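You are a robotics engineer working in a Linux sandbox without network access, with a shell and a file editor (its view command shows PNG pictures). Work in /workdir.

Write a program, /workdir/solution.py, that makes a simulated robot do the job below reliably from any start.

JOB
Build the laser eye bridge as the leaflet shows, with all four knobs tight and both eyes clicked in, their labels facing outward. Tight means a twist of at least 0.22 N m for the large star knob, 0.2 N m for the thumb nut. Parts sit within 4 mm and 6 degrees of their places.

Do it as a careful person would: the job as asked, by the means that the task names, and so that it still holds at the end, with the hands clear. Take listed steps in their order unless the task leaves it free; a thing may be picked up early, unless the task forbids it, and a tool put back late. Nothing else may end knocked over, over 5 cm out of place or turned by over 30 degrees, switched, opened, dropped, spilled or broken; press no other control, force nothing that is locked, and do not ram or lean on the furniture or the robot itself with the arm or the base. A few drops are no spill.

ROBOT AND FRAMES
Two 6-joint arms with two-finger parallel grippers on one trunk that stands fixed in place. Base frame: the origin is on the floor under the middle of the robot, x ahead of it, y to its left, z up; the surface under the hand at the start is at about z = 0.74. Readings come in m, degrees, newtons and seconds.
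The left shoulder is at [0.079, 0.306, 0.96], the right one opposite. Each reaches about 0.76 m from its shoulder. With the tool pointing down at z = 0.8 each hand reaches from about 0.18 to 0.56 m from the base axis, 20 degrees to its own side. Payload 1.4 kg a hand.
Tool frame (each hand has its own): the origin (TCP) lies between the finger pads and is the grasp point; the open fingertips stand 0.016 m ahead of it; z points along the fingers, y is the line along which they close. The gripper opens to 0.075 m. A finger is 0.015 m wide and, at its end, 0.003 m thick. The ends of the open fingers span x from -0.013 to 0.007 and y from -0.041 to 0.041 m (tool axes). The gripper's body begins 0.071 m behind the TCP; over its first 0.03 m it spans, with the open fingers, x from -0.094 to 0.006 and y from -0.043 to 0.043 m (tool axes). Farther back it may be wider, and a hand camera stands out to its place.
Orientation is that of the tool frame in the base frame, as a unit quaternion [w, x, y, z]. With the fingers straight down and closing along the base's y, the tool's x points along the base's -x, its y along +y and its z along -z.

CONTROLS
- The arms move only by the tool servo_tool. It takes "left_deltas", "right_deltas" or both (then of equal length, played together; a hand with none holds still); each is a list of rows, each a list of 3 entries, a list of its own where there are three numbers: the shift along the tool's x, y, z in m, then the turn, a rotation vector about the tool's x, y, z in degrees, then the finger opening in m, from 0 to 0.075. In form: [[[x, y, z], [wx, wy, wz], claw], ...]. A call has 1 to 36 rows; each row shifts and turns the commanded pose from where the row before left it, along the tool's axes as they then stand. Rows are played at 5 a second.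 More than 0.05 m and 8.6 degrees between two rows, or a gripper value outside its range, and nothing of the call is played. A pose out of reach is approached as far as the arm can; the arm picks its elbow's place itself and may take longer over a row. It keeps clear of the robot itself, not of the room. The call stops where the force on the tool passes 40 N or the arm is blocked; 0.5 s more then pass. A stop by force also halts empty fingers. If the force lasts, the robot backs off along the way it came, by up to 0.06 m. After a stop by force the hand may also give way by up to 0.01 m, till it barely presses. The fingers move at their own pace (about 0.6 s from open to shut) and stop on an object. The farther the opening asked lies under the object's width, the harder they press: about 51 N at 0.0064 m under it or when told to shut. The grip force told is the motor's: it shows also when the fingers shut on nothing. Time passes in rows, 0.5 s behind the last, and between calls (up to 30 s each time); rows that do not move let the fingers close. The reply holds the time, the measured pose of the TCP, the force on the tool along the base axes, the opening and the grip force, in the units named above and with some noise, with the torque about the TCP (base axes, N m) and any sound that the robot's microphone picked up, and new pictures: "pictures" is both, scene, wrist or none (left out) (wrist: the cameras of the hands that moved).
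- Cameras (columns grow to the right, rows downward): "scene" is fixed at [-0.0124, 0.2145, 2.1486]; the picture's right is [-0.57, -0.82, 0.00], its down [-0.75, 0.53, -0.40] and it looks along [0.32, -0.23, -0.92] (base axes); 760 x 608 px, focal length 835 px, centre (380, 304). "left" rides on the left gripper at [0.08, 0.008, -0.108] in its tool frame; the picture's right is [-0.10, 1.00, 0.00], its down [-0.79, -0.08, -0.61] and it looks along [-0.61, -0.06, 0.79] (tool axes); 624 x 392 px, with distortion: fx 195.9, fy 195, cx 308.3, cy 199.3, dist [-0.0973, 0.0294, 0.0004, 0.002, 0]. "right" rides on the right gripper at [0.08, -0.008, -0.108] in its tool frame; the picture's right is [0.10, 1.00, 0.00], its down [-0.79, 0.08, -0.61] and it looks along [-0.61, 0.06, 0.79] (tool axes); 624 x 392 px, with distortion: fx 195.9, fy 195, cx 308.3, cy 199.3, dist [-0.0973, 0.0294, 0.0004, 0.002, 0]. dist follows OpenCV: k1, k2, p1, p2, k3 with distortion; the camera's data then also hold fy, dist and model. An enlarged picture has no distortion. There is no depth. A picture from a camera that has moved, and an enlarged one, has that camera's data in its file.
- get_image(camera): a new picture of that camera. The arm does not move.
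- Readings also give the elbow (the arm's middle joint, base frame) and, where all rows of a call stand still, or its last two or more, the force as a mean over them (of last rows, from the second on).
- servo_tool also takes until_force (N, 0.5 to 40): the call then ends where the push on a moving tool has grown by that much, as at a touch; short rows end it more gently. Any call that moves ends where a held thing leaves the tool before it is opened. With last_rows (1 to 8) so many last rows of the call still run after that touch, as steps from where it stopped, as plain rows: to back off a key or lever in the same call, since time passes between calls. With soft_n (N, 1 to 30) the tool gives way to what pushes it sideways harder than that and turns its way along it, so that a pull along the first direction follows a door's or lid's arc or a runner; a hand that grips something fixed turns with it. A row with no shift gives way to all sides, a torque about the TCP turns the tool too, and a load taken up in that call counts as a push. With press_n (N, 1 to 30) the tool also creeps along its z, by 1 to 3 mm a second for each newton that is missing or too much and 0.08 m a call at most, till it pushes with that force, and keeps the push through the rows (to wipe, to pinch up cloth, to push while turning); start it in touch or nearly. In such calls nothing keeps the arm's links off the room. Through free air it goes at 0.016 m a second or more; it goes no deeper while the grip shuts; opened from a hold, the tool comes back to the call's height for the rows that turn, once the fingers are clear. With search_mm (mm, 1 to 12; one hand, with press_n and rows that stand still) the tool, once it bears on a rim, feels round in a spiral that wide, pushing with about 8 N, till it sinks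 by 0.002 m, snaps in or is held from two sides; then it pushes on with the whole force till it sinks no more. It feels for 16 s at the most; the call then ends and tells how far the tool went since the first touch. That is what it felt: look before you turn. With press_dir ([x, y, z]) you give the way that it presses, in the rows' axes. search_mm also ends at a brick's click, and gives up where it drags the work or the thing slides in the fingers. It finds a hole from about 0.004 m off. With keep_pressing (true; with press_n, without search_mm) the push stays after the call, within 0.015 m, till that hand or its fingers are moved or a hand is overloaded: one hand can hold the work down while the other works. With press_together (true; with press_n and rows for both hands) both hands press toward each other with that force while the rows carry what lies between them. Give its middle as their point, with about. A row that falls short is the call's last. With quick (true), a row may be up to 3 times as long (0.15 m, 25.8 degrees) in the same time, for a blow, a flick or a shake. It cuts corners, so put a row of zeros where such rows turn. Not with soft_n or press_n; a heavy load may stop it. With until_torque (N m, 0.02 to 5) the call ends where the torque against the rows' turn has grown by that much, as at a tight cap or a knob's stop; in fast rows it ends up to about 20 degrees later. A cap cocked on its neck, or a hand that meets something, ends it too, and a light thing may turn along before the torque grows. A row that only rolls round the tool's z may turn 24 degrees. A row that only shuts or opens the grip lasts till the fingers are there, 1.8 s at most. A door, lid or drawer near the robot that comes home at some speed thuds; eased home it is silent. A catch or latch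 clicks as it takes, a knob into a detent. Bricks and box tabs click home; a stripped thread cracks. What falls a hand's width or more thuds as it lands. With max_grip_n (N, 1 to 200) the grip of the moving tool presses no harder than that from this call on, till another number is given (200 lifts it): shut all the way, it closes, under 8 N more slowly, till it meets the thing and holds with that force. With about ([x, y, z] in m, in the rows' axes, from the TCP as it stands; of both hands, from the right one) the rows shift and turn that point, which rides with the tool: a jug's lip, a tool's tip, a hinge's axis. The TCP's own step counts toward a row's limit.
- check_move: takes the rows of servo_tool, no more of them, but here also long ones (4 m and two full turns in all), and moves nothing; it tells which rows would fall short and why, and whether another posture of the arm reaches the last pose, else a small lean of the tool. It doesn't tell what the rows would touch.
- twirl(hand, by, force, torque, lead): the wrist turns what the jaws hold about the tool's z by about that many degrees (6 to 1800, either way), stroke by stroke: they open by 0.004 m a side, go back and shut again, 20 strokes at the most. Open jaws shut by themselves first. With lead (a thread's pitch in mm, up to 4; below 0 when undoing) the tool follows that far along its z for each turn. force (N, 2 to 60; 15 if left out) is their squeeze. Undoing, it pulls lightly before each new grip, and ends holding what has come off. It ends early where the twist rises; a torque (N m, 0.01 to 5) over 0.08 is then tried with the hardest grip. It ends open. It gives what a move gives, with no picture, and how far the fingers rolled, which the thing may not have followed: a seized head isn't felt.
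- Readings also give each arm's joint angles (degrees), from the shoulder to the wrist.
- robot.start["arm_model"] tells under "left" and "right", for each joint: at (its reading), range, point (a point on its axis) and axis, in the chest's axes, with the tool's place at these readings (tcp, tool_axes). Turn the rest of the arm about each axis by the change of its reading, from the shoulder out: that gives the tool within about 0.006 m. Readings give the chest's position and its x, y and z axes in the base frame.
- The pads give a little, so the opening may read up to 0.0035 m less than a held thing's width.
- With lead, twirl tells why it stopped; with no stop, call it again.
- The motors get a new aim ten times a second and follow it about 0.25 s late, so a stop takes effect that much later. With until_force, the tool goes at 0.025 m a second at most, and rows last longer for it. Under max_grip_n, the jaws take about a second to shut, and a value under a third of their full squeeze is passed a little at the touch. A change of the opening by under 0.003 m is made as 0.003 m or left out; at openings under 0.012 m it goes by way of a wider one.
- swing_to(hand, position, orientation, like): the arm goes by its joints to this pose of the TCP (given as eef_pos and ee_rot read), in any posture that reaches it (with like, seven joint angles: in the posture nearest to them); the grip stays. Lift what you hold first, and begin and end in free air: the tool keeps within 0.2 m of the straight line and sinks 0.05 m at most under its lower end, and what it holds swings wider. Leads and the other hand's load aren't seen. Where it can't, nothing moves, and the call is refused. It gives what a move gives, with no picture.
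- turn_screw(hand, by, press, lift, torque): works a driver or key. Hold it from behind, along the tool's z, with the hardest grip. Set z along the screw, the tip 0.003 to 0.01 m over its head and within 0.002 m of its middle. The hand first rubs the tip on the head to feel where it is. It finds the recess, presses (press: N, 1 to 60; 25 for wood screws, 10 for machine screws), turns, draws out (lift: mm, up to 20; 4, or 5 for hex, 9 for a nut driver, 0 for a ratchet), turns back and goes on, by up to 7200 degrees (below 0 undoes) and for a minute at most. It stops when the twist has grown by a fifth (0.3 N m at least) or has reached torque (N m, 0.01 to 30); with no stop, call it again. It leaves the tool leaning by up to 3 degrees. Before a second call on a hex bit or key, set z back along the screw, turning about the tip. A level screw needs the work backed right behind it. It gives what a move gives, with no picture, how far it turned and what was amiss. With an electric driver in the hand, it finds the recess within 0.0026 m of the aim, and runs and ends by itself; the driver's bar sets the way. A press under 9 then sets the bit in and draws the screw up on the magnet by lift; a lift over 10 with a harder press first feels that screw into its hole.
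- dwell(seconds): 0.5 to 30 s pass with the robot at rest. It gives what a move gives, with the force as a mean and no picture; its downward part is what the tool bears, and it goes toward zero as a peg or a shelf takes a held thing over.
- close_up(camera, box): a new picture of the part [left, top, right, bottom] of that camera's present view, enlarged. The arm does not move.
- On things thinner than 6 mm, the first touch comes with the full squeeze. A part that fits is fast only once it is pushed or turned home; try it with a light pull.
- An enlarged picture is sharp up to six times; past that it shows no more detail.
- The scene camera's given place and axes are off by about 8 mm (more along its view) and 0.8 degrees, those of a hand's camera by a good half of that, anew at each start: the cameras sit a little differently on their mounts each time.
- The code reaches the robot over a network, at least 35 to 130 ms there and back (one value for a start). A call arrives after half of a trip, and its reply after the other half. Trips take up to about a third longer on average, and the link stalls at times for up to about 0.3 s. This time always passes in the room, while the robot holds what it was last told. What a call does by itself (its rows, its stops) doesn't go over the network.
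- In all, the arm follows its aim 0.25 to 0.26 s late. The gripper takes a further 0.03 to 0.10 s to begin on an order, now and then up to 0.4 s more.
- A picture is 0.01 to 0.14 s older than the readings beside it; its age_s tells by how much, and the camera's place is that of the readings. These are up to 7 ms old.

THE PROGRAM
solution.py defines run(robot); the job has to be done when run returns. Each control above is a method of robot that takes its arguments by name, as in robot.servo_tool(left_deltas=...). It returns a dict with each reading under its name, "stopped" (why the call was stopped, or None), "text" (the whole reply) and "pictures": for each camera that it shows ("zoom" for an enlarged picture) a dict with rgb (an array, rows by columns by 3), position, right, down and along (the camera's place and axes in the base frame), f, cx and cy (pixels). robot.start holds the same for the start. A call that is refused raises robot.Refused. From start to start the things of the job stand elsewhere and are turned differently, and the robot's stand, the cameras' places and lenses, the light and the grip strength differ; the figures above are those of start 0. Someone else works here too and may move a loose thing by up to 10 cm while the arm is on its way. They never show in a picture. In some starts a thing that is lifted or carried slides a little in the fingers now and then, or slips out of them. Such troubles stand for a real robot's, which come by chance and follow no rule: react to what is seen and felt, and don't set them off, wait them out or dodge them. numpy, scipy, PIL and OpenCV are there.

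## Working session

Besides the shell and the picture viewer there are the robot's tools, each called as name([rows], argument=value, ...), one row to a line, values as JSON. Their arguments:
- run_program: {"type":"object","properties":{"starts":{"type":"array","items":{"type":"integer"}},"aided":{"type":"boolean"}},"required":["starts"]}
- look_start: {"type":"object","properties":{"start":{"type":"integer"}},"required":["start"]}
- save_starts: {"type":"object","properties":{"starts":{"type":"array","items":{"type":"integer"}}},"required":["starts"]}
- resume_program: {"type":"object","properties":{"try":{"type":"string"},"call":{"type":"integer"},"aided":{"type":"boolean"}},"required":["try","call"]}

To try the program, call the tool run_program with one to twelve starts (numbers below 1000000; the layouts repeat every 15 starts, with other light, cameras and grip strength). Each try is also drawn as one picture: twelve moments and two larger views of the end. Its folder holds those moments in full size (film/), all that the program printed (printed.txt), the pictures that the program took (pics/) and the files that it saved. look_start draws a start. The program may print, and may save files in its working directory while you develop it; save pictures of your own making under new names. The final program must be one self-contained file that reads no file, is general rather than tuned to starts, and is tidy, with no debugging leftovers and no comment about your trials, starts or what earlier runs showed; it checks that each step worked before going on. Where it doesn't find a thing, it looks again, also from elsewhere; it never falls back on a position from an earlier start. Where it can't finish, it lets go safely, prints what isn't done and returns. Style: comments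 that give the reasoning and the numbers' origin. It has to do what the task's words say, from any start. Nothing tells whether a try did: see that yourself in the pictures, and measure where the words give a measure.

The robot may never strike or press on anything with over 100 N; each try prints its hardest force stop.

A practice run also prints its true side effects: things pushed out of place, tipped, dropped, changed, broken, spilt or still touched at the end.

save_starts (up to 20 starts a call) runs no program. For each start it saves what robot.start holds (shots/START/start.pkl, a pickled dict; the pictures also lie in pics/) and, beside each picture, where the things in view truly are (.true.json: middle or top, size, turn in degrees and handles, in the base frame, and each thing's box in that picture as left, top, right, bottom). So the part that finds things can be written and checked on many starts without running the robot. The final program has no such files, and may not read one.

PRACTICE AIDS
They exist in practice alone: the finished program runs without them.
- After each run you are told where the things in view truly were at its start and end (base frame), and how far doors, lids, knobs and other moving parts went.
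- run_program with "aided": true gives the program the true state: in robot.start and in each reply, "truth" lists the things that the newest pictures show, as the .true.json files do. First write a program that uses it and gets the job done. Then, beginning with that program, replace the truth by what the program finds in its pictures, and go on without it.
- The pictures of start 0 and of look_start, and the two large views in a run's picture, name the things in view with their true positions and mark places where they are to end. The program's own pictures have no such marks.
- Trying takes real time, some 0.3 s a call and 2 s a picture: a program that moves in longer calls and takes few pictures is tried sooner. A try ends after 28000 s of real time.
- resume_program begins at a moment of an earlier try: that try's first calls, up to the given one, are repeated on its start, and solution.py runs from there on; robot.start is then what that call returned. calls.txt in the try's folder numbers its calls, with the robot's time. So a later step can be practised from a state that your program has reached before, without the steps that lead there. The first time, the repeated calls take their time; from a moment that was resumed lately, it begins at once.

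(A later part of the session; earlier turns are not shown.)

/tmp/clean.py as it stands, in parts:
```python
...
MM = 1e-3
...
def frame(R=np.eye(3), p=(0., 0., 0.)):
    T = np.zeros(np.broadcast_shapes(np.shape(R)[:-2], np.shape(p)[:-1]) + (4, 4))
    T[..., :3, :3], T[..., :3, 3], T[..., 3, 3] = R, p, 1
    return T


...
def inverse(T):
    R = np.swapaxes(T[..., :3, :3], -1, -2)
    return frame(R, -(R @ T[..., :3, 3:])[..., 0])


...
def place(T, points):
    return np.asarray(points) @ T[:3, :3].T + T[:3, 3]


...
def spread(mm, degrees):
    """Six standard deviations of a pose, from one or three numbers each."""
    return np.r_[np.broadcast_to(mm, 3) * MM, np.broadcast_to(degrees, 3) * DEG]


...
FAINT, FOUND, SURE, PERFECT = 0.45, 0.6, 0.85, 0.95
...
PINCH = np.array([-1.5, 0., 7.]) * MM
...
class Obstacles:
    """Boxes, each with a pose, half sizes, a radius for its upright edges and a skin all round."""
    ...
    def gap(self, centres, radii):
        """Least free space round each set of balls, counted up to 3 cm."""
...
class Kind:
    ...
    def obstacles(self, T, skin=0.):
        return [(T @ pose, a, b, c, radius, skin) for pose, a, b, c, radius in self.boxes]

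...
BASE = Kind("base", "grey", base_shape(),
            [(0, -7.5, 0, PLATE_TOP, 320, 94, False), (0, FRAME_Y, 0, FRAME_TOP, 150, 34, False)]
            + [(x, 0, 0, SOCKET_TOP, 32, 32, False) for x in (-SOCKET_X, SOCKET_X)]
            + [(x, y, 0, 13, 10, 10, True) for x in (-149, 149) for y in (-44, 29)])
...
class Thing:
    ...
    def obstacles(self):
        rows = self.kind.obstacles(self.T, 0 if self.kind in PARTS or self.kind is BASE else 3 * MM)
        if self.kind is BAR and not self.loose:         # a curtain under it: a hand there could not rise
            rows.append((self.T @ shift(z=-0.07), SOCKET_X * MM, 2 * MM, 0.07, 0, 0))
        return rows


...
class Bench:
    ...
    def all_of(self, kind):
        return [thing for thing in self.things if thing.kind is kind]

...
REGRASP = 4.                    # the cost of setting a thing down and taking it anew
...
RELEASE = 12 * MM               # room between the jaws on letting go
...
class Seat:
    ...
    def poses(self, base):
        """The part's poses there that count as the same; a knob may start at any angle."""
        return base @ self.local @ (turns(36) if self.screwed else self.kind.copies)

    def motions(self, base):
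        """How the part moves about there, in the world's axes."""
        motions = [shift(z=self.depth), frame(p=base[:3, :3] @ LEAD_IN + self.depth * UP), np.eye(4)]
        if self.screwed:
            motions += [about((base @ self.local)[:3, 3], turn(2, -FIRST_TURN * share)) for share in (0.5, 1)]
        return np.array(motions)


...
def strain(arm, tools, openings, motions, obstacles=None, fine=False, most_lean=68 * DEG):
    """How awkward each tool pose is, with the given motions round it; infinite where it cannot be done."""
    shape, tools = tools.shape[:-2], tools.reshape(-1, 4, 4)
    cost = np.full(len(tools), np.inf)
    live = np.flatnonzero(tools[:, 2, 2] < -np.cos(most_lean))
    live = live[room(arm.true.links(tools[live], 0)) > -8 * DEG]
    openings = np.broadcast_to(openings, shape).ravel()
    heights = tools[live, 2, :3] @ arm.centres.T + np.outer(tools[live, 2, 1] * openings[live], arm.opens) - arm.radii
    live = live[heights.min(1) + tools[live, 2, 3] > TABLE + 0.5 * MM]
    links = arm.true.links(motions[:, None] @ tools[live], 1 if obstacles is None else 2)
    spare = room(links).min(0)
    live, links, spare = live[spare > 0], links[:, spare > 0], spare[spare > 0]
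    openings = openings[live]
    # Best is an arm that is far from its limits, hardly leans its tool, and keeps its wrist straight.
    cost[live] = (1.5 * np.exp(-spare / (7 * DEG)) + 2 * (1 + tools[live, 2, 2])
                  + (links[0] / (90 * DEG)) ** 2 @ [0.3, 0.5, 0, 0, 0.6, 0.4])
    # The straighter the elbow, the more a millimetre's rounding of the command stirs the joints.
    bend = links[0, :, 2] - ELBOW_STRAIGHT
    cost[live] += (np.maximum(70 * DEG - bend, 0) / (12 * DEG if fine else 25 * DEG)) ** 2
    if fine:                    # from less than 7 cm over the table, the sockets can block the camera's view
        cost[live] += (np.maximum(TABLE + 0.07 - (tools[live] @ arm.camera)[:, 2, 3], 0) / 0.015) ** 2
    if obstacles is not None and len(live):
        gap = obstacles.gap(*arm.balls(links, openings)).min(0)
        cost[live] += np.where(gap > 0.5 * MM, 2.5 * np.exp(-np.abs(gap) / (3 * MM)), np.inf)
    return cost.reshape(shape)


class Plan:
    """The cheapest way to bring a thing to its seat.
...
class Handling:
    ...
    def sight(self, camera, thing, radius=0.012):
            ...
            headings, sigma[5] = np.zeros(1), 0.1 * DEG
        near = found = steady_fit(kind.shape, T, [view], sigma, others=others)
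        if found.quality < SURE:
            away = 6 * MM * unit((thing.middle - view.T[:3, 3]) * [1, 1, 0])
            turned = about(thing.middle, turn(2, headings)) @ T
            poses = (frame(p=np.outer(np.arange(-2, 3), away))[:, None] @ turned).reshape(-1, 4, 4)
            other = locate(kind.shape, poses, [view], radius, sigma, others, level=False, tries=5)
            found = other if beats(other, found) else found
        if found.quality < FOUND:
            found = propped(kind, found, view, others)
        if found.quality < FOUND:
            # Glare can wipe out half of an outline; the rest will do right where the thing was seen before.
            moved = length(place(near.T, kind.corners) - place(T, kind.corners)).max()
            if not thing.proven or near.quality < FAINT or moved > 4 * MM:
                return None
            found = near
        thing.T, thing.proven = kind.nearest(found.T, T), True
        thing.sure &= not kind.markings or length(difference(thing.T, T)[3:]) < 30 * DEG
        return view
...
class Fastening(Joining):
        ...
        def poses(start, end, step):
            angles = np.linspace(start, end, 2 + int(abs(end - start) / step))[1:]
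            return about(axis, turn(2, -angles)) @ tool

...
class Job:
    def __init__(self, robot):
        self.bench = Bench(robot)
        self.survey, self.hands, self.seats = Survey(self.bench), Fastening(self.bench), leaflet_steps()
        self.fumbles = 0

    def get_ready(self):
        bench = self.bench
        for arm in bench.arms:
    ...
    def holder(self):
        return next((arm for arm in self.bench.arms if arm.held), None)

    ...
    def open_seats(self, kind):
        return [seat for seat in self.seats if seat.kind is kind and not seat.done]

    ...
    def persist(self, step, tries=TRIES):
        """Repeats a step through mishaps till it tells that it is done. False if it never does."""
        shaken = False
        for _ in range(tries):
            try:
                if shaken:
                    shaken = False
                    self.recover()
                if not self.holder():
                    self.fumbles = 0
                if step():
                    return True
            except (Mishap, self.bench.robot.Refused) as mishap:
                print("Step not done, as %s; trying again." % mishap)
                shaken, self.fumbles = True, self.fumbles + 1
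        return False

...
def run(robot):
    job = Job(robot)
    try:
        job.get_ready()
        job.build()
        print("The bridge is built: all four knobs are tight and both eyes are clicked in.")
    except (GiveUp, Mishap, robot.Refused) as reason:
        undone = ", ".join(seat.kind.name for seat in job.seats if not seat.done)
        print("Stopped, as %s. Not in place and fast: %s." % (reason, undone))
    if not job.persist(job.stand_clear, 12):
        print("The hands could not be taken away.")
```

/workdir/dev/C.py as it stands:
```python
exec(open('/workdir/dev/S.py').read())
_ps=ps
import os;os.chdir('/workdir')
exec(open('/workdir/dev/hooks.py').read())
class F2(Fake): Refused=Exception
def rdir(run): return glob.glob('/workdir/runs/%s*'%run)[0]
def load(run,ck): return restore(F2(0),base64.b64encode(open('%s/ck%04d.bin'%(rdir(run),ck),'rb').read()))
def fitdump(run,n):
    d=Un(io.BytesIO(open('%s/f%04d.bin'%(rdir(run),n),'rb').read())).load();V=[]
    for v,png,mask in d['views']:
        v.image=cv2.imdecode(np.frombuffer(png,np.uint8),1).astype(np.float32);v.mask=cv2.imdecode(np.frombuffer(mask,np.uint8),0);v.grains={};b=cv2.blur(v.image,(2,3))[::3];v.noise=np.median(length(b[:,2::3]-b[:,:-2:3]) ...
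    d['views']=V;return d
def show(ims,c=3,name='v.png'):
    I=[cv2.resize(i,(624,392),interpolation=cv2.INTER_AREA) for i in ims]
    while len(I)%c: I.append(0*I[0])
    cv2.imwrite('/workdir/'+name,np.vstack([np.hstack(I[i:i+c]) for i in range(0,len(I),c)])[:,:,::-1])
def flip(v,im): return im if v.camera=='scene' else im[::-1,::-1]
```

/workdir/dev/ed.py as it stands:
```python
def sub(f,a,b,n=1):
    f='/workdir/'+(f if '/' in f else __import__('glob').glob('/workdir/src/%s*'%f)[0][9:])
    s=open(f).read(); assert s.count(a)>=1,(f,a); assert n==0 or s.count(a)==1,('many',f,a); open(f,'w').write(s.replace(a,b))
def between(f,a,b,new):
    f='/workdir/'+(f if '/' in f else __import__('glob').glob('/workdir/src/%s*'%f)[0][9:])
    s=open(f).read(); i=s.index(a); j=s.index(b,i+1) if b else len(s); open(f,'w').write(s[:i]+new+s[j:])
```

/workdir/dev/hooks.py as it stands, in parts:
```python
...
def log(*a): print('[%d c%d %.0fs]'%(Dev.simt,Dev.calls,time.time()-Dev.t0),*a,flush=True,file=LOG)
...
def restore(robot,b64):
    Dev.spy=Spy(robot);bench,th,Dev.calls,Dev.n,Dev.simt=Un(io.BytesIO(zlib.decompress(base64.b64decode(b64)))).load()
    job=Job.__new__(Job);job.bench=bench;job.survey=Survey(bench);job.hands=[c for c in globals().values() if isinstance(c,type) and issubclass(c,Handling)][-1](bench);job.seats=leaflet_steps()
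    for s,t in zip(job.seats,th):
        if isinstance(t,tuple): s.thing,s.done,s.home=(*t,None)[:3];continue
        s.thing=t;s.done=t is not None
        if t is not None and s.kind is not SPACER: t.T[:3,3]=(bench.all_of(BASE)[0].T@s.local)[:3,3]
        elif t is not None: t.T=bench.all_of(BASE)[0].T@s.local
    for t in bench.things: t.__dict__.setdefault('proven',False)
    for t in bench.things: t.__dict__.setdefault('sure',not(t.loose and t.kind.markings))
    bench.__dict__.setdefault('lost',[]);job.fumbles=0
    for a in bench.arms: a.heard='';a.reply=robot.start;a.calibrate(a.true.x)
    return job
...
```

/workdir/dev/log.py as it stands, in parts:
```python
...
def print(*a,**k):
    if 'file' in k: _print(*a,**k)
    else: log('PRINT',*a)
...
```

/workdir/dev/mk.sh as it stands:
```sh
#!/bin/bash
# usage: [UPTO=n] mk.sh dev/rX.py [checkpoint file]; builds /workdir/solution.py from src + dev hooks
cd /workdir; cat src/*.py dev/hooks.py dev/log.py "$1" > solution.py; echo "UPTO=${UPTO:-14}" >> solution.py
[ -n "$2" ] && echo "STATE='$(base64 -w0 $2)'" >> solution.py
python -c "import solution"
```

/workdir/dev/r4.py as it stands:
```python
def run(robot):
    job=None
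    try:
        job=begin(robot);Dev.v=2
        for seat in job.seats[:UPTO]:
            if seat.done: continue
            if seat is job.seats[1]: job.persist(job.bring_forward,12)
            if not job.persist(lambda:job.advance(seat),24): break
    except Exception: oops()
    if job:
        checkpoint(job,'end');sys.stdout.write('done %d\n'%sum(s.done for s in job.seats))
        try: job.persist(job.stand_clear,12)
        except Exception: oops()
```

View /workdir/v.png

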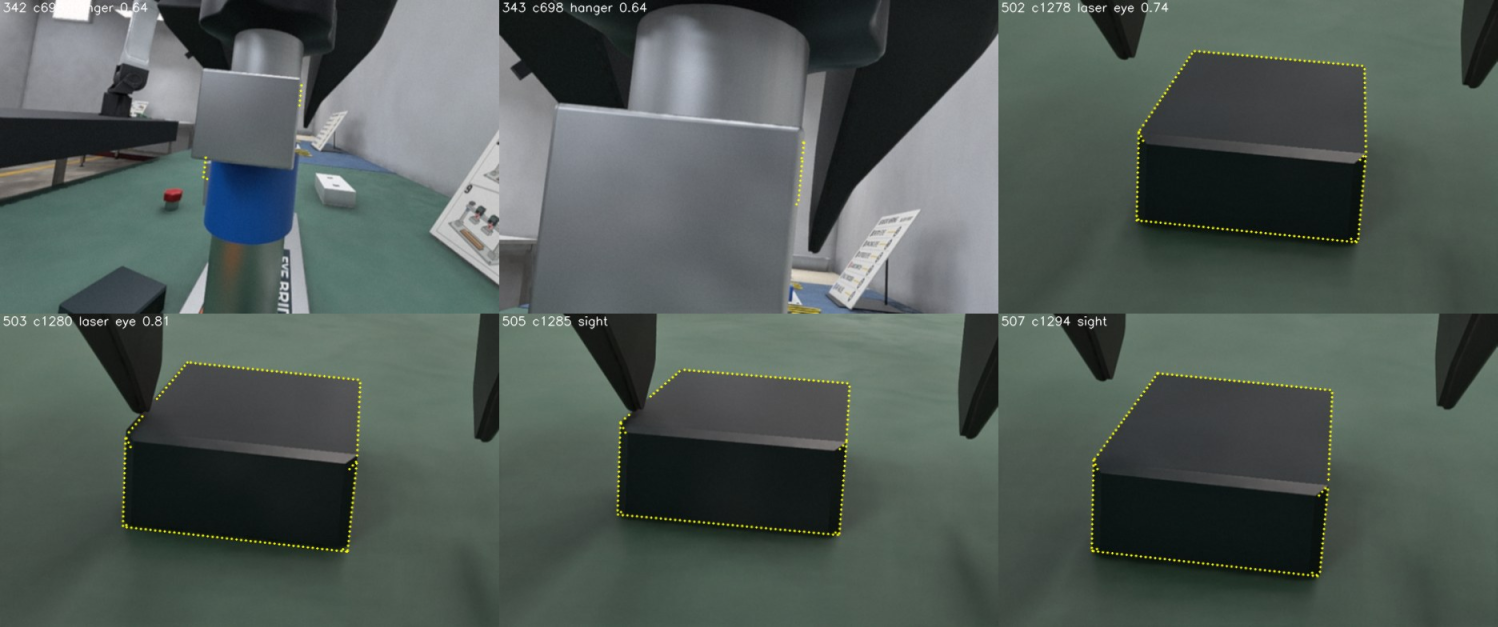

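```bash
cd /workdir && python - <<'EOF'
import glob,re,collections,numpy as np
D=collections.defaultdict(list)
for d in sorted(glob.glob('runs/039*/log.txt')+glob.glob('runs/04[26]*/log.txt')+glob.glob('runs/050*/log.txt')):
    F=[]
    for l in open(d):
        m=re.search(r' c(\d+) .*fit (.*) q ([\d.]+) n (\d+)',l)
        if m and m[2]!='seat': F.append((m[1],float(m[3]),int(m[4])))
        m=re.search(r' c(\d+) .*gauge (.*?) (-?[\d.]+|None) \[',l)
        if m and m[3]!='None':
            f=[x for x in F if x[0]==m[1]]
            if f: D[m[2]].append((max(f,key=lambda x:x[1])[2],d[5:8]+d[14:16],m[3]))
for k,v in D.items(): v.sort();print(k,len(v),'median',v[len(v)//2][0],v[:6])
EOF
cat > dev/t57.py <<'EOF'
exec(open('/workdir/dev/C.py').read())
import re
def gapof(arm,tool,obs): return obs.gap(place(tool,np.linspace(arm.camera[:3,3],PINCH,15)[2:-3]),0)/MM
for d in sorted(glob.glob('/workdir/runs/050*')+glob.glob('/workdir/runs/046*')):
    run=d.split('/')[-1];L=open(d+'/log.txt').read().split('\n');out=[]
    for i,l in enumerate(L):
        m=re.search(r'checkpoint (\d+) (.*) held',l)
        if m and 'PUT' not in L[i+1] and 'ASIDE' not in L[i+1]:
            j=load(run,int(m[1]));arm=j.holder()
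            if not arm: continue
            seat=j.open_seats(arm.held.kind)[0];obs=Obstacles(j.bench.obstacles([arm.held]).rows[1:]);base=j.bench.all_of(BASE)[0].T
            tools=seat.poses(base)@inverse(arm.in_hand);c=strain(arm,tools,arm.width+RELEASE,seat.motions(base),obs,True)
            g=gapof(arm,tools[c.argmin()],obs)
            if g<8: out.append('%s c%s %.0f'%(m[2],m[1],g))
    print(run,out,flush=True)
EOF
timeout 550 python dev/t57.py
```

```text
reflector strip 39 median 519 [(212, '03961', '1.1'), (242, '04265', '1.2'), (309, '04674', '0.8'), (338, '03955', '0.9'), (383, '04676', '0.8'), (397, '05091', '0.8')]
post 79 median 217 [(187, '05081', '-0.9'), (195, '03956', '-0.2'), (195, '04268', '0.1'), (197, '04270', '0.1'), (198, '03964', '-0.1'), (198, '04679', '-0.3')]
spacer 78 median 139 [(90, '05091', '0.2'), (99, '05081', '0.1'), (104, '04676', '-0.2'), (105, '04265', '-0.1'), (107, '04675', '0.1'), (108, '04269', '0.0')]
cross bar 39 median 894 [(727, '03956', '-0.3'), (767, '05090', '0.1'), (769, '05086', '-0.0'), (787, '05089', '0.0'), (796, '04671', '-0.2'), (799, '03960', '-0.1')]
star knob 204 median 307 [(201, '05086', '0.4'), (219, '03959', '7.7'), (222, '05090', '7.8'), (224, '03960', '7.7'), (229, '05081', '6.8'), (231, '05084', '7.1')]
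hanger 66 median 295 [(10, '05083', '1.4'), (16, '03953', '1.4'), (26, '05082', '-0.8'), (31, '05086', '12.3'), (57, '03964', '1.4'), (74, '03956', '1.6')]
thumb nut 186 median 286 [(121, '04676', '1.0'), (142, '04679', '1.6'), (164, '03953', '7.7'), (199, '03961', '9.0'), (200, '03956', '1.3'), (201, '05091', '7.9')]
laser eye 128 median 210 [(132, '04676', '1.7'), (149, '05089', '1.6'), (166, '03959', '1.6'), (166, '04268', '-3.6'), (166, '05086', '1.6'), (171, '03956', '1.5')]
046_start71 ['hanger c741 0']
046_start72 []
046_start73 []
046_start74 ['reflector strip c94 2']
046_start75 []
046_start76 ['reflector strip c92 6']
046_start77 []
046_start78 []
046_start79 []
050_start80 ['spacer c250 4']
050_start81 []
050_start82 ['hanger c702 0']
050_start83 ['hanger c708 0']
050_start84 ['spacer c274 5']
050_start85 ['reflector strip c88 4']
050_start86 ['hanger c678 0']
050_start87 ['hanger c676 0', 'hanger c688 0', 'hanger c700 0', 'hanger c761 0']
050_start88 []
050_start89 ['reflector strip c90 4', 'reflector strip c202 2', 'reflector strip c308 2', 'reflector strip c408 2']
050_start90 []
050_start91 ['reflector strip c91 4']
```

```bash
cd /workdir && cat > /tmp/e4.py <<'EOF'
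exec(open('/workdir/dev/ed.py').read())
sub('70','spread([3, 3, 5], 3), rounds=2)','spread([3, 3, 5], 3), rounds=3)')
sub('75','''        if found.quality < FOUND:
            return None
        thing.T = found.T''','''        if found.quality < FOUND or found.support < 60:         # even a spacer in plain view has 90 points of outline
            return None
        thing.T = found.T''')
sub('60','''2.5 * np.exp(-np.abs(gap) / (3 * MM)), np.inf)
''','''2.5 * np.exp(-np.abs(gap) / (3 * MM)), np.inf)
        if fine:                # nothing should stand between the camera and the fingers
            sight = (tools[live, None] @ frame(p=np.linspace(arm.camera[:3, 3], PINCH, 15)[2:-3]))[..., :3, 3]
            cost[live] += REGRASP * np.exp(-np.abs(obstacles.gap(sight, 0)) / (3 * MM))
''')
EOF
python /tmp/e4.py; python dev/build.py /tmp/clean.py; cat dev/build.py; cat src/10_geometry.py
```

```text
unused []
2845 lines
import glob,ast,re,collections,sys
parts=[open(f).read().strip('\n') for f in sorted(glob.glob('/workdir/src/*.py'))]
s='\n\n\n'.join(parts)+'\n'
open(sys.argv[1] if len(sys.argv)>1 else '/workdir/solution.py','w').write(s)
t=ast.parse(s)
use=collections.Counter();defs=[]
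for n in ast.walk(t):
    if isinstance(n,ast.Name): (defs.append((n.id,n.lineno)) if isinstance(n.ctx,ast.Store) else use.update([n.id]))
    elif isinstance(n,ast.Attribute): (defs.append((n.attr,n.lineno)) if isinstance(n.ctx,ast.Store) else use.update([n.attr]))
    elif isinstance(n,(ast.FunctionDef,ast.ClassDef)): defs.append((n.name,n.lineno))
print('unused',[d for d in defs if not use[d[0]] and d[0] not in('_','__init__')])
for f in ast.walk(t):
    if isinstance(f,ast.FunctionDef):
        L={n.id for n in ast.walk(f) if isinstance(n,ast.Name) and isinstance(n.ctx,ast.Load)}
        S={n.id for n in ast.walk(f) if isinstance(n,ast.Name) and isinstance(n.ctx,ast.Store)}|{a.arg for a in f.args.args}
        if S-L-{'_'}: print('local',f.name,S-L-{'_'})
for f in sorted(glob.glob('/workdir/src/*.py')):
    for i,l in enumerate(open(f),1):
        if len(l.rstrip('\n'))>120 or l.rstrip('\n')!=l.rstrip(): print(f[13:15],i,l.rstrip())
print(len(s.splitlines()),'lines')
"""Builds the laser eye bridge that the leaflet shows.

The arms are soft and read their own pose a few degrees wrong, while the parts fit within a
millimetre. So the program works by sight:

1. Each hand looks at its own fingers and at the screwed-down base from several sides. That gives
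   the errors of its joints and of its camera's mount.
2. The loose parts are found by colour and measured by laying their outlines on enlarged pictures.
3. For each step of the leaflet a planner picks arm and grasp. Where no single grasp reaches from the
   part to its place, the part is set down on the way and taken anew.
4. Above its place the held part and the place are measured in the same picture, lined up, and
   joined. Each step is checked before the next begins.

Lengths are in metres and angles in radians, except where a table says millimetres or degrees.
"""
import itertools
from collections import namedtuple

import cv2
import numpy as np
from scipy.optimize import least_squares
from scipy.spatial import ConvexHull
from scipy.spatial.transform import Rotation

MM = 1e-3
DEG = np.pi / 180
TABLE = 0.74                    # the table's top, from the task
UP = np.array([0., 0., 1.])


class Mishap(Exception):
    """Something did not go as planned; the step can be tried again."""


class GiveUp(Exception):
    """The job cannot be finished."""


# ----------------------------------------------------------------------------------------------
# Poses: 4 x 4 matrices, or stacks of them
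# ----------------------------------------------------------------------------------------------

def turn(axis, angle):
    """Pose that turns by `angle` about coordinate axis 0, 1 or 2."""
    i, j = (axis + 1) % 3, (axis + 2) % 3
    T = np.zeros(np.shape(angle) + (4, 4))
    T[..., axis, axis] = T[..., 3, 3] = 1
    T[..., i, i] = T[..., j, j] = np.cos(angle)
    T[..., j, i] = np.sin(angle)
    T[..., i, j] = -T[..., j, i]
    return T


def frame(R=np.eye(3), p=(0., 0., 0.)):
    T = np.zeros(np.broadcast_shapes(np.shape(R)[:-2], np.shape(p)[:-1]) + (4, 4))
    T[..., :3, :3], T[..., :3, 3], T[..., 3, 3] = R, p, 1
    return T


def shift(x=0., y=0., z=0.):
    return frame(p=np.stack(np.broadcast_arrays(x, y, z), -1))


def inverse(T):
    R = np.swapaxes(T[..., :3, :3], -1, -2)
    return frame(R, -(R @ T[..., :3, 3:])[..., 0])


def pose_of(x):
    """Pose from a shift and a rotation vector."""
    return frame(Rotation.from_rotvec(x[..., 3:]).as_matrix(), x[..., :3])


def vector_of(T):
    return np.concatenate([T[..., :3, 3], Rotation.from_matrix(T[..., :3, :3]).as_rotvec()], -1)


def place(T, points):
    return np.asarray(points) @ T[:3, :3].T + T[:3, 3]


def about(point, T):
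    """The motion T, carried out about `point` instead of the origin."""
    return frame(p=point) @ T @ frame(p=-np.asarray(point))


def unit(v):
    v = np.asarray(v, float)
    return v / (np.linalg.norm(v, axis=-1, keepdims=True) + 1e-12)


def length(v):
    return np.linalg.norm(v, axis=-1)


def spread(mm, degrees):
    """Six standard deviations of a pose, from one or three numbers each."""
    return np.r_[np.broadcast_to(mm, 3) * MM, np.broadcast_to(degrees, 3) * DEG]


def pointing(azimuth, tilt):
    """Tool with level jaws, its fingers leaning from straight down toward `azimuth`."""
    return turn(2, azimuth) @ turn(1, np.pi - tilt)


# ----------------------------------------------------------------------------------------------
# The arm's chain. Lengths and joint ranges are those of robot.start["arm_model"].
# ----------------------------------------------------------------------------------------------

SHOULDER_OUT, UPPER_ARM, FOREARM, ELBOW_OUT, WRIST = 0.02, 0.264, 0.245, 0.06, 0.074
WRIST_TO_TCP = np.array([0.044, 0., 0.1663])
ELBOW_STRAIGHT = np.arctan2(ELBOW_OUT, FOREARM)
# Some degrees inside the true ranges, since the command has to lead the joint against friction.
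# The elbow stays bent by 12 degrees, which costs 3 mm of reach and keeps it off its singularity;
# folded tighter than 138 degrees it can bring the hand against the shoulder.
JOINT_LOW = np.array([-110, -60, 12 + ELBOW_STRAIGHT / DEG, -84, -84, -114]) * DEG
JOINT_HIGH = np.array([110, 114, 138, 84, 84, 114]) * DEG


def chain(q):
    """Elbow, forearm's end, wrist frame and tool frame, seen from the shoulder."""
    a, b, c = q[..., 1], q[..., 1] + q[..., 2], q[..., 1] + q[..., 2] + q[..., 3]
    out = np.stack([np.cos(q[..., 0]), np.sin(q[..., 0]), 0 * a], -1)

    def step(r, z):
        return out * r[..., None] + UP * z[..., None]

    elbow = step(SHOULDER_OUT + UPPER_ARM * np.sin(a), UPPER_ARM * np.cos(a))
    end = elbow + step(FOREARM * np.sin(b) - ELBOW_OUT * np.cos(b), FOREARM * np.cos(b) + ELBOW_OUT * np.sin(b))
    wrist = frame(p=end + step(WRIST * np.sin(c), WRIST * np.cos(c))) @ turn(2, q[..., 0]) @ turn(1, c)
    return elbow, end, wrist, wrist @ turn(0, q[..., 4]) @ turn(2, q[..., 5]) @ frame(p=WRIST_TO_TCP)


def joints_for(T):
    """Inverse of `chain`, elbow up. Out of reach, the elbow comes out straight."""
    R = T[..., :3, :3]
    w = T[..., :3, 3] - R @ WRIST_TO_TCP
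    heading = np.arctan2(w[..., 1], w[..., 0])
    M = turn(2, -heading)[..., :3, :3] @ R
    pitch = np.arctan2(M[..., 0, 2], M[..., 2, 2]) % (2 * np.pi)
    r = np.hypot(w[..., 0], w[..., 1]) - SHOULDER_OUT - WRIST * np.sin(pitch)
    z = w[..., 2] - WRIST * np.cos(pitch)
    a, b = UPPER_ARM, np.hypot(FOREARM, ELBOW_OUT)
    bend = np.arccos(np.clip((r * r + z * z - a * a - b * b) / (2 * a * b), -1, 1))
    lift = np.arctan2(r, z) - np.arctan2(b * np.sin(bend), a + b * np.cos(bend))
    elbow = bend + ELBOW_STRAIGHT
    return np.stack([heading, lift, elbow, pitch - lift - elbow, -np.arcsin(np.clip(M[..., 1, 2], -1, 1)),
                     np.arctan2(M[..., 1, 0], M[..., 1, 1])], -1)


def room(q):
    """How far the tightest joint is from its limit; negative beyond it."""
    return np.minimum(q - JOINT_LOW, JOINT_HIGH - q).min(-1)


def wrist_reach(q):
    """How far the wrist stands out from the first joint's axis."""
    wrist = chain(q)[2][..., :3, 3]
    return wrist[..., 0] * np.cos(q[..., 0]) + wrist[..., 1] * np.sin(q[..., 0])


def gravity_load(q):
    """Rough share of the arm's weight that bends each joint, about 1 at full stretch."""
    a, b, c = q[..., 1], q[..., 1] + q[..., 2], q[..., 1] + q[..., 2] + q[..., 3]
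    hand = np.sin(c) * np.cos(q[..., 4])
    elbow = 0.12 * hand + 0.5 * np.sin(b - ELBOW_STRAIGHT)
    return np.stack([0 * a, elbow + 0.8 * np.sin(a), elbow, hand, np.sin(q[..., 4]) * np.cos(c), 0 * a], -1)


def levers(q):
    """The tool's place, and for each joint the shift and the turn that it gives the tool."""
    elbow, end, wrist, tool = chain(q)
    level, tip = wrist[..., :3, 1], tool[..., :3, 3]
    axes = np.stack([UP + 0 * level, level, level, level, wrist[..., :3, 0], tool[..., :3, 2]], -2)
    hinges = np.stack([0 * end, SHOULDER_OUT * np.cross(level, UP), elbow, end] + [wrist[..., :3, 3]] * 2, -2)
    return tip, np.concatenate([np.cross(axes, tip[..., None, :] - hinges), axes], -1)


def jacobian(pose, q):
    """Change of the shift and the turn of pose(q), in the outer axes, with each joint."""
    T = pose(q[..., None, :] + 1e-6 * np.vstack([np.zeros(6), np.eye(6)]))
    return np.swapaxes(difference(T[..., 1:, :, :], T[..., :1, :, :]), -1, -2) / 1e-6


def difference(goal, T):
    """Shift and turn, in the outer axes, that bring T to goal."""
    turns = goal[..., :3, :3] @ np.swapaxes(T[..., :3, :3], -1, -2)
    turns = Rotation.from_matrix(turns.reshape(-1, 3, 3)).as_rotvec().reshape(turns.shape[:-1])
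    return np.concatenate([goal[..., :3, 3] - T[..., :3, 3], turns], -1)
```

```bash
cd /workdir && sed -n 1,130p src/40_arm.py; cat src/57_calibrate.py
```

```text
# ----------------------------------------------------------------------------------------------
# An arm: its calibration, its camera, and motion that allows for soft, sticky joints
# ----------------------------------------------------------------------------------------------

OPEN, MOST_ROWS = 0.075, 36             # the robot's limits
ALTERED = "out of reach"                # a reply with these words leaves the commanded pose in doubt
# From pushing on the table and from the lag of the readings behind the command.
STIFFNESS = np.array([80., 80., 80., 10., 10., 10.])                    # N m a radian
FRICTION = np.array([0.22, 0.7, 0.45, 0.35, 0.4, 0.3]) * DEG            # how far a command leads a moving joint
SCATTER = np.array([0.08, 0.12, 0.2, 0.15, 0.12, 0.12]) * DEG           # how far off a nudged joint stops
MOST_SAG = np.array([1, 2, 2, 2.5, 2.5, 1.5]) * DEG                     # a greater lag means that the hand is held up
ASTRAY = 8 * DEG                                                        # a greater lag means that rows were left out
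TEAMS = np.array(list(itertools.product((0, 1), repeat=6)))[1:]         # all choices of joints
# The unknowns of a calibration: name, usual values, and how much they may differ from these.
ERRORS = (("zero", np.zeros(6), np.array([1, 1, 1, 3, 3, 2]) * DEG),
          ("root", np.zeros(6), spread([10, 10, 5], 0.7)),
          ("mount", np.zeros(6), spread(6, 0.4)),
          ("play", np.array([0.15, 0.04, 0.01, 0.01, 0.04, 0.04]) * DEG, np.array([3, 2, 1, 1, 2, 2]) * DEG / 100),
          ("droop", np.array([0, 0.15, 0, 0.2, 0.25, 0]) * DEG, np.array([0.001, 2, 2, 2, 1.5, 0.001]) * DEG / 10))


class Calibration:
    """Where an arm and its camera truly are, given its readings.

    Besides an offset of each joint, the whole arm seems shifted and tilted at its root. Seen against
    the base, that error fades as the arm stretches, as if no joint gave more than 8 degrees to it.
    """

    def __init__(self, shoulder, camera, x):
        self.x, self.shoulder = x, frame(p=shoulder)
        self.zero, self.root, mount, self.play, self.droop = (usual + part * size for (_, usual, size), part
                                                              in zip(ERRORS, x.reshape(-1, 6)))
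        self.mount = camera @ pose_of(mount)

    def angles(self, links):
        q = links + self.zero
        q = q + self.droop * gravity_load(q)
        tip, J = levers(q)
        error = np.concatenate([self.root[:3] + np.cross(self.root[3:], tip), self.root[3:] + 0 * tip], -1)
        more = np.linalg.solve(J @ np.swapaxes(J, -1, -2) + 2e-4 * np.eye(6), J @ error[..., None])[..., 0]
        return q + more / np.maximum(np.abs(more).max(-1, keepdims=True) / (8 * DEG), 1)

    def tool(self, links):
        return self.shoulder @ chain(self.angles(links))[3]

    def links(self, T, rounds=4):
        """The inverse of `tool`. Each round leaves about a tenth of the error."""
        angles = joints_for(inverse(self.shoulder) @ T)
        links, reached = angles - self.zero, angles[..., 2] > ELBOW_STRAIGHT + DEG
        for _ in range(rounds):
            links[reached] += angles[reached] - self.angles(links[reached])
        return links


class Arm:
    """`links` are the joint readings less the gears' play; all paths are given in these."""

    def __init__(self, robot, name):
        self.robot, self.name, self.side = robot, name, 1 if name == "left" else -1
        model = robot.start["arm_model"][name]
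        self.shoulder = np.array([*model["point"][0][:2], robot.start["chest position"][2] + model["point"][1][2]])
        self.q = self.from_degrees(model["at"])
        self.camera = inverse(self.read_pose(self.q)) @ given_pose(robot.start["pictures"][name])
        self.calibrate(np.zeros(6 * len(ERRORS)))
        self.centres, self.radii, self.opens = hand_balls(self.side)
        self.slack = np.zeros(6)            # where each gear stands in its play, -1 to 1
        self.sag = np.zeros(6)              # the lead that each joint needs beyond friction and known load
        self.sent, self.aim = self.q.copy(), self.q.copy()       # the command, and the links it is to give
        self.band = FRICTION + self.true.play
        self.width = robot.start[name + "_width"]
        self.opening = min(self.width, OPEN)
        self.reply, self.lens = robot.start, View(robot.start["pictures"][name], name, np.eye(4))
        self.held, self.in_hand, self.heard = None, None, ""
        self.home = self.true.links(shift(0.24, 0.53 * self.side, 0.99) @ pointing(45 * DEG * self.side, 10 * DEG))

    def calibrate(self, x):
        self.true = Calibration(self.shoulder, self.camera, x)

    def from_degrees(self, readings):
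        """The seven readings (one of them a dummy) as the angles of `chain`; the left arm is mirrored."""
        signs = np.array([-self.side, 1, 1, 1, -self.side, -self.side])
        return (np.array(readings, float)[[0, 1, 3, 4, 5, 6]] - [0, 0, 0, 0, 90, 0]) * signs * DEG

    def angles_in(self, reply):
        return self.from_degrees(reply[self.name + "_joint angles"])

    def read_pose(self, q):
        return frame(p=self.shoulder) @ chain(q)[3]

    @property
    def links(self):
        return self.q - self.true.play * self.slack

    @property
    def tool(self):
        return self.true.tool(self.links)

    @property
    def camera_pose(self):
        return self.tool @ self.true.mount

    @property
    def twist(self):
        """The torque that resists a clockwise turn about the upright."""
        return self.reply[self.name + "_moment"][2]

    @property
    def load(self):
        """Points on the held thing, in the tool frame."""
        return place(self.in_hand, self.held.kind.balls) if self.held else None

    def sees(self, tools, points, width):
        """For each tool pose: which points its camera shows, well inside the picture and past the fingers."""
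        local = (points - tools[:, None, :3, 3]) @ tools[:, :3, :3]
        x, y, z = np.moveaxis(place(inverse(self.true.mount), local), -1, 0)
        hidden = hand_shape(width).hides(local.reshape(-1, 3), self.true.mount[:3, 3]).reshape(x.shape)
        return (np.abs(x) < 1.3 * z) & (np.abs(y) < 0.9 * z) & ~hidden

    def balls(self, links, width, load=None):
        """Centres and radii of balls that fill hand and forearm, and the points of a load in the tool frame."""
        elbow, end, wrist, tool = chain(self.true.angles(links))
        width = np.broadcast_to(width, links.shape[:-1])
        hand = self.centres + self.opens[:, None] * width[..., None, None] * Y
        if load is not None:
            hand = np.concatenate([hand, np.broadcast_to(load, hand.shape[:-2] + load.shape)], -2)
        hand = hand @ np.swapaxes(tool[..., :3, :3], -1, -2) + tool[..., None, :3, 3]
        motor = wrist[..., :3, 3] - 0.065 * wrist[..., :3, 0]
        arm = np.stack([motor] + [end + (elbow - end) * t for t in np.linspace(0, 1, 6)], -2)
        radii = np.r_[np.full(7, 0.042), self.radii, np.zeros(0 if load is None else len(load))]
        return self.shoulder + np.concatenate([arm, hand], -2), radii
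# ----------------------------------------------------------------------------------------------
# Calibration, on the hands' own fingers and on the base
# ----------------------------------------------------------------------------------------------

Sighting = namedtuple("Sighting", "arm links seen weights")     # `seen`: a pose in the camera's frame


def weights_of(covariance, floor):
    return np.linalg.inv(np.linalg.cholesky(covariance + np.diag(floor ** 2)))


class Calibrator:
    def __init__(self, bench):
        self.bench, self.base = bench, bench.all_of(BASE)[0]
        self.first_guess, self.fingers, self.sightings = self.base.T, [], []

    def run(self):
        bench = self.bench
        for arm in bench.arms:
            for opening in (0.025, OPEN):
                arm.grip(opening)
                self.see_fingers(arm)
            self.solve()
            pending = []
            for links in self.stops(arm):
                bench.go(arm, links)
                points = place(self.base.T, BASE.balls[::20])
                pending.append((arm.links, bench.look(arm, points, 0.015 if self.count(arm) else 0.05)))
                while pending and self.see_base(arm, *pending[-1]):
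                    pending.pop()
                if self.count(arm) >= 11:
                    break
            if self.count(arm) < 5:
                raise GiveUp("the %s hand cannot make out the base" % arm.name)
            bench.park(arm)
        self.register_scene()

    def count(self, arm):
        return sum(sighting.arm is arm for sighting in self.sightings)

    def see_fingers(self, arm):
        tool = arm.tool
        view = self.bench.look(arm, place(tool, rectangle(0.03, arm.width, -0.005)), 0.025)
        view.T, view.mask[:] = arm.true.mount, 0
        shape = Shape()
        for side, finger in FINGERS.items():
            shape.add(finger, shift(y=side * arm.width / 2))
        guesses = [frame(p=far * view.T[:3, 2]) for far in np.arange(-12, 13, 3) * MM]
        found = locate(shape, guesses, [view], 0.016, spread(8, 0.5), level=False)
        if found.quality > FOUND:
            self.fingers.append(Sighting(arm, None, inverse(view.T) @ found.T,
                                         weights_of(found.covariance, spread(0.15, 0.15))))
            self.solve()

    def stops(self, arm):
        """Postures, as unlike each other as can be, from which the hand sees the base: a tour of nine
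        with the elbow well bent, two with the arm stretched, and some to spare."""
        (links, tools), base = self.bench.postures(arm), self.base.T
        good = length((tools - base)[:, :2, 3]) < 0.35
        good[good] = self.bench.obstacles(arm=arm).gap(*arm.balls(links[good], OPEN)) > 0.028
        links, shown = links[good], arm.sees(tools[good], place(base, BASE.balls[::20]), OPEN).mean(1)

        def assorted(links, count):
            chosen = [links[length(links - links.mean(0)).argmin()]]
            while len(chosen) < count:
                chosen.append(links[length((links[:, None] - chosen) * [1, 1, 1, 1, 1, 0.5]).min(1).argmax()])
            return chosen

        bent = assorted(links[(shown > 0.8) & (links[:, 2] > 55 * DEG)], 14)
        stretched = links[np.argsort((links[:, 2] > 37 * DEG) - shown)[:12]]
        tour, rest = bent[:1], bent[1:9]
        while rest:
            tour.append(rest.pop(np.argmin(length(np.array(rest) - tour[-1]))))
        return tour + assorted(stretched, 3)[1:] + bent[9:]

    def see_base(self, arm, links, view):
        view.T = arm.true.tool(links) @ arm.true.mount
        middle, sigma = self.base.T[:3, 3], spread(30, 5)
        found = steady_fit(BASE.shape, self.base.T, [view], sigma)
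        if found.quality < SURE:
            sight = unit(middle - view.T[:3, 3])
            guesses = [frame(p=far * sight) @ about(middle, turn(2, heading)) @ self.base.T
                       for far in (-0.02, -0.01, 0, 0.01, 0.02) for heading in np.arange(-6, 7, 1.5) * DEG]
            found = max([found] + [steady_fit(BASE.shape, T, [view], sigma)
                                   for T in seek(BASE.shape, guesses, view, 0.06, level=False, step=3)[:5]],
                        key=lambda each: each.quality)
        if found.quality > 0.72:
            floor = spread(0.25, 0.08) if links[2] > 50 * DEG else spread(1, 0.15)     # the model's own error
            self.sightings.append(Sighting(arm, links, inverse(view.T) @ found.T, weights_of(found.covariance, floor)))
            self.solve()
        return found.quality > 0.72

    def solve(self):
        """The errors of both arms, and the place of the base, that best explain all that was seen."""
        arms, size = self.bench.arms, 6 * len(ERRORS)

        def base_pose(x):
            return (shift(*self.first_guess[:2, 3] + 0.015 * x[-3:-1], TABLE)
                    @ turn(2, np.arctan2(*self.first_guess[1::-1, 0]) + 1.5 * DEG * x[-1]))

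        def misfits(x):
            rows, base = [x], base_pose(x)
            for arm, part in zip(arms, (x[:size], x[size:2 * size])):
                true = Calibration(arm.shoulder, arm.camera, part)
                rows += [each.weights @ difference(np.eye(4), true.mount @ each.seen)
                         for each in self.fingers if each.arm is arm]
                own = [each for each in self.sightings if each.arm is arm]
                if own:
                    cameras = true.tool(np.array([each.links for each in own])) @ true.mount
                    rows += [each.weights @ difference(base, T @ each.seen) for each, T in zip(own, cameras)]
            return np.concatenate(rows)

        start = np.r_[arms[0].true.x, arms[1].true.x, 0, 0, 0]
        x = least_squares(misfits, start, loss="soft_l1", f_scale=2, ftol=1e-4).x
        arms[0].calibrate(x[:size])
        arms[1].calibrate(x[size:2 * size])
        self.base.T = base_pose(x)

    def register_scene(self):
        scene = self.bench.scene
        view = self.bench.look(scene, place(self.base.T, BASE.corners), 0.05)
        starts = seek(BASE.shape, about(self.base.T[:3, 3], turn(2, np.arange(-2, 3) * DEG)) @ self.base.T, view, 0.05)
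        fits = [fit(BASE.shape, self.base.T, [view], spread([12, 12, 15], 0.8), reach, axes=view.T, start=T)
                for T in starts[:2] for reach in (SHORT_REACH, LONG_REACH)]
        found = max(fits, key=lambda each: each.quality, default=None)
        if found and found.quality > FOUND:
            scene.camera_pose = self.base.T @ inverse(found.T) @ view.T
```

```bash
cd /workdir && cat > /tmp/e5.py <<'EOF'
exec(open('/workdir/dev/ed.py').read())
sub('90','''        self.fumbles = 0

    def get_ready''','''        self.fumbles = 0
        self.troubles = (Mishap, robot.Refused, ValueError)     # the last, if a picture gives a fit nothing to go by

    def get_ready''')
sub('90','except (Mishap, self.bench.robot.Refused) as mishap:','except self.troubles as mishap:')
sub('90','except (GiveUp, Mishap, robot.Refused) as reason:','except (GiveUp, *job.troubles) as reason:')
sub('dev/hooks.py',"job.fumbles=0","job.fumbles=0;job.troubles=(Mishap,robot.Refused,ValueError)")
EOF
python /tmp/e5.py; python dev/build.py /tmp/clean.py; rm -rf src_run051; cp -r src src_run051; dev/mk.sh dev/r4.py
```

```text
unused []
2846 lines
```

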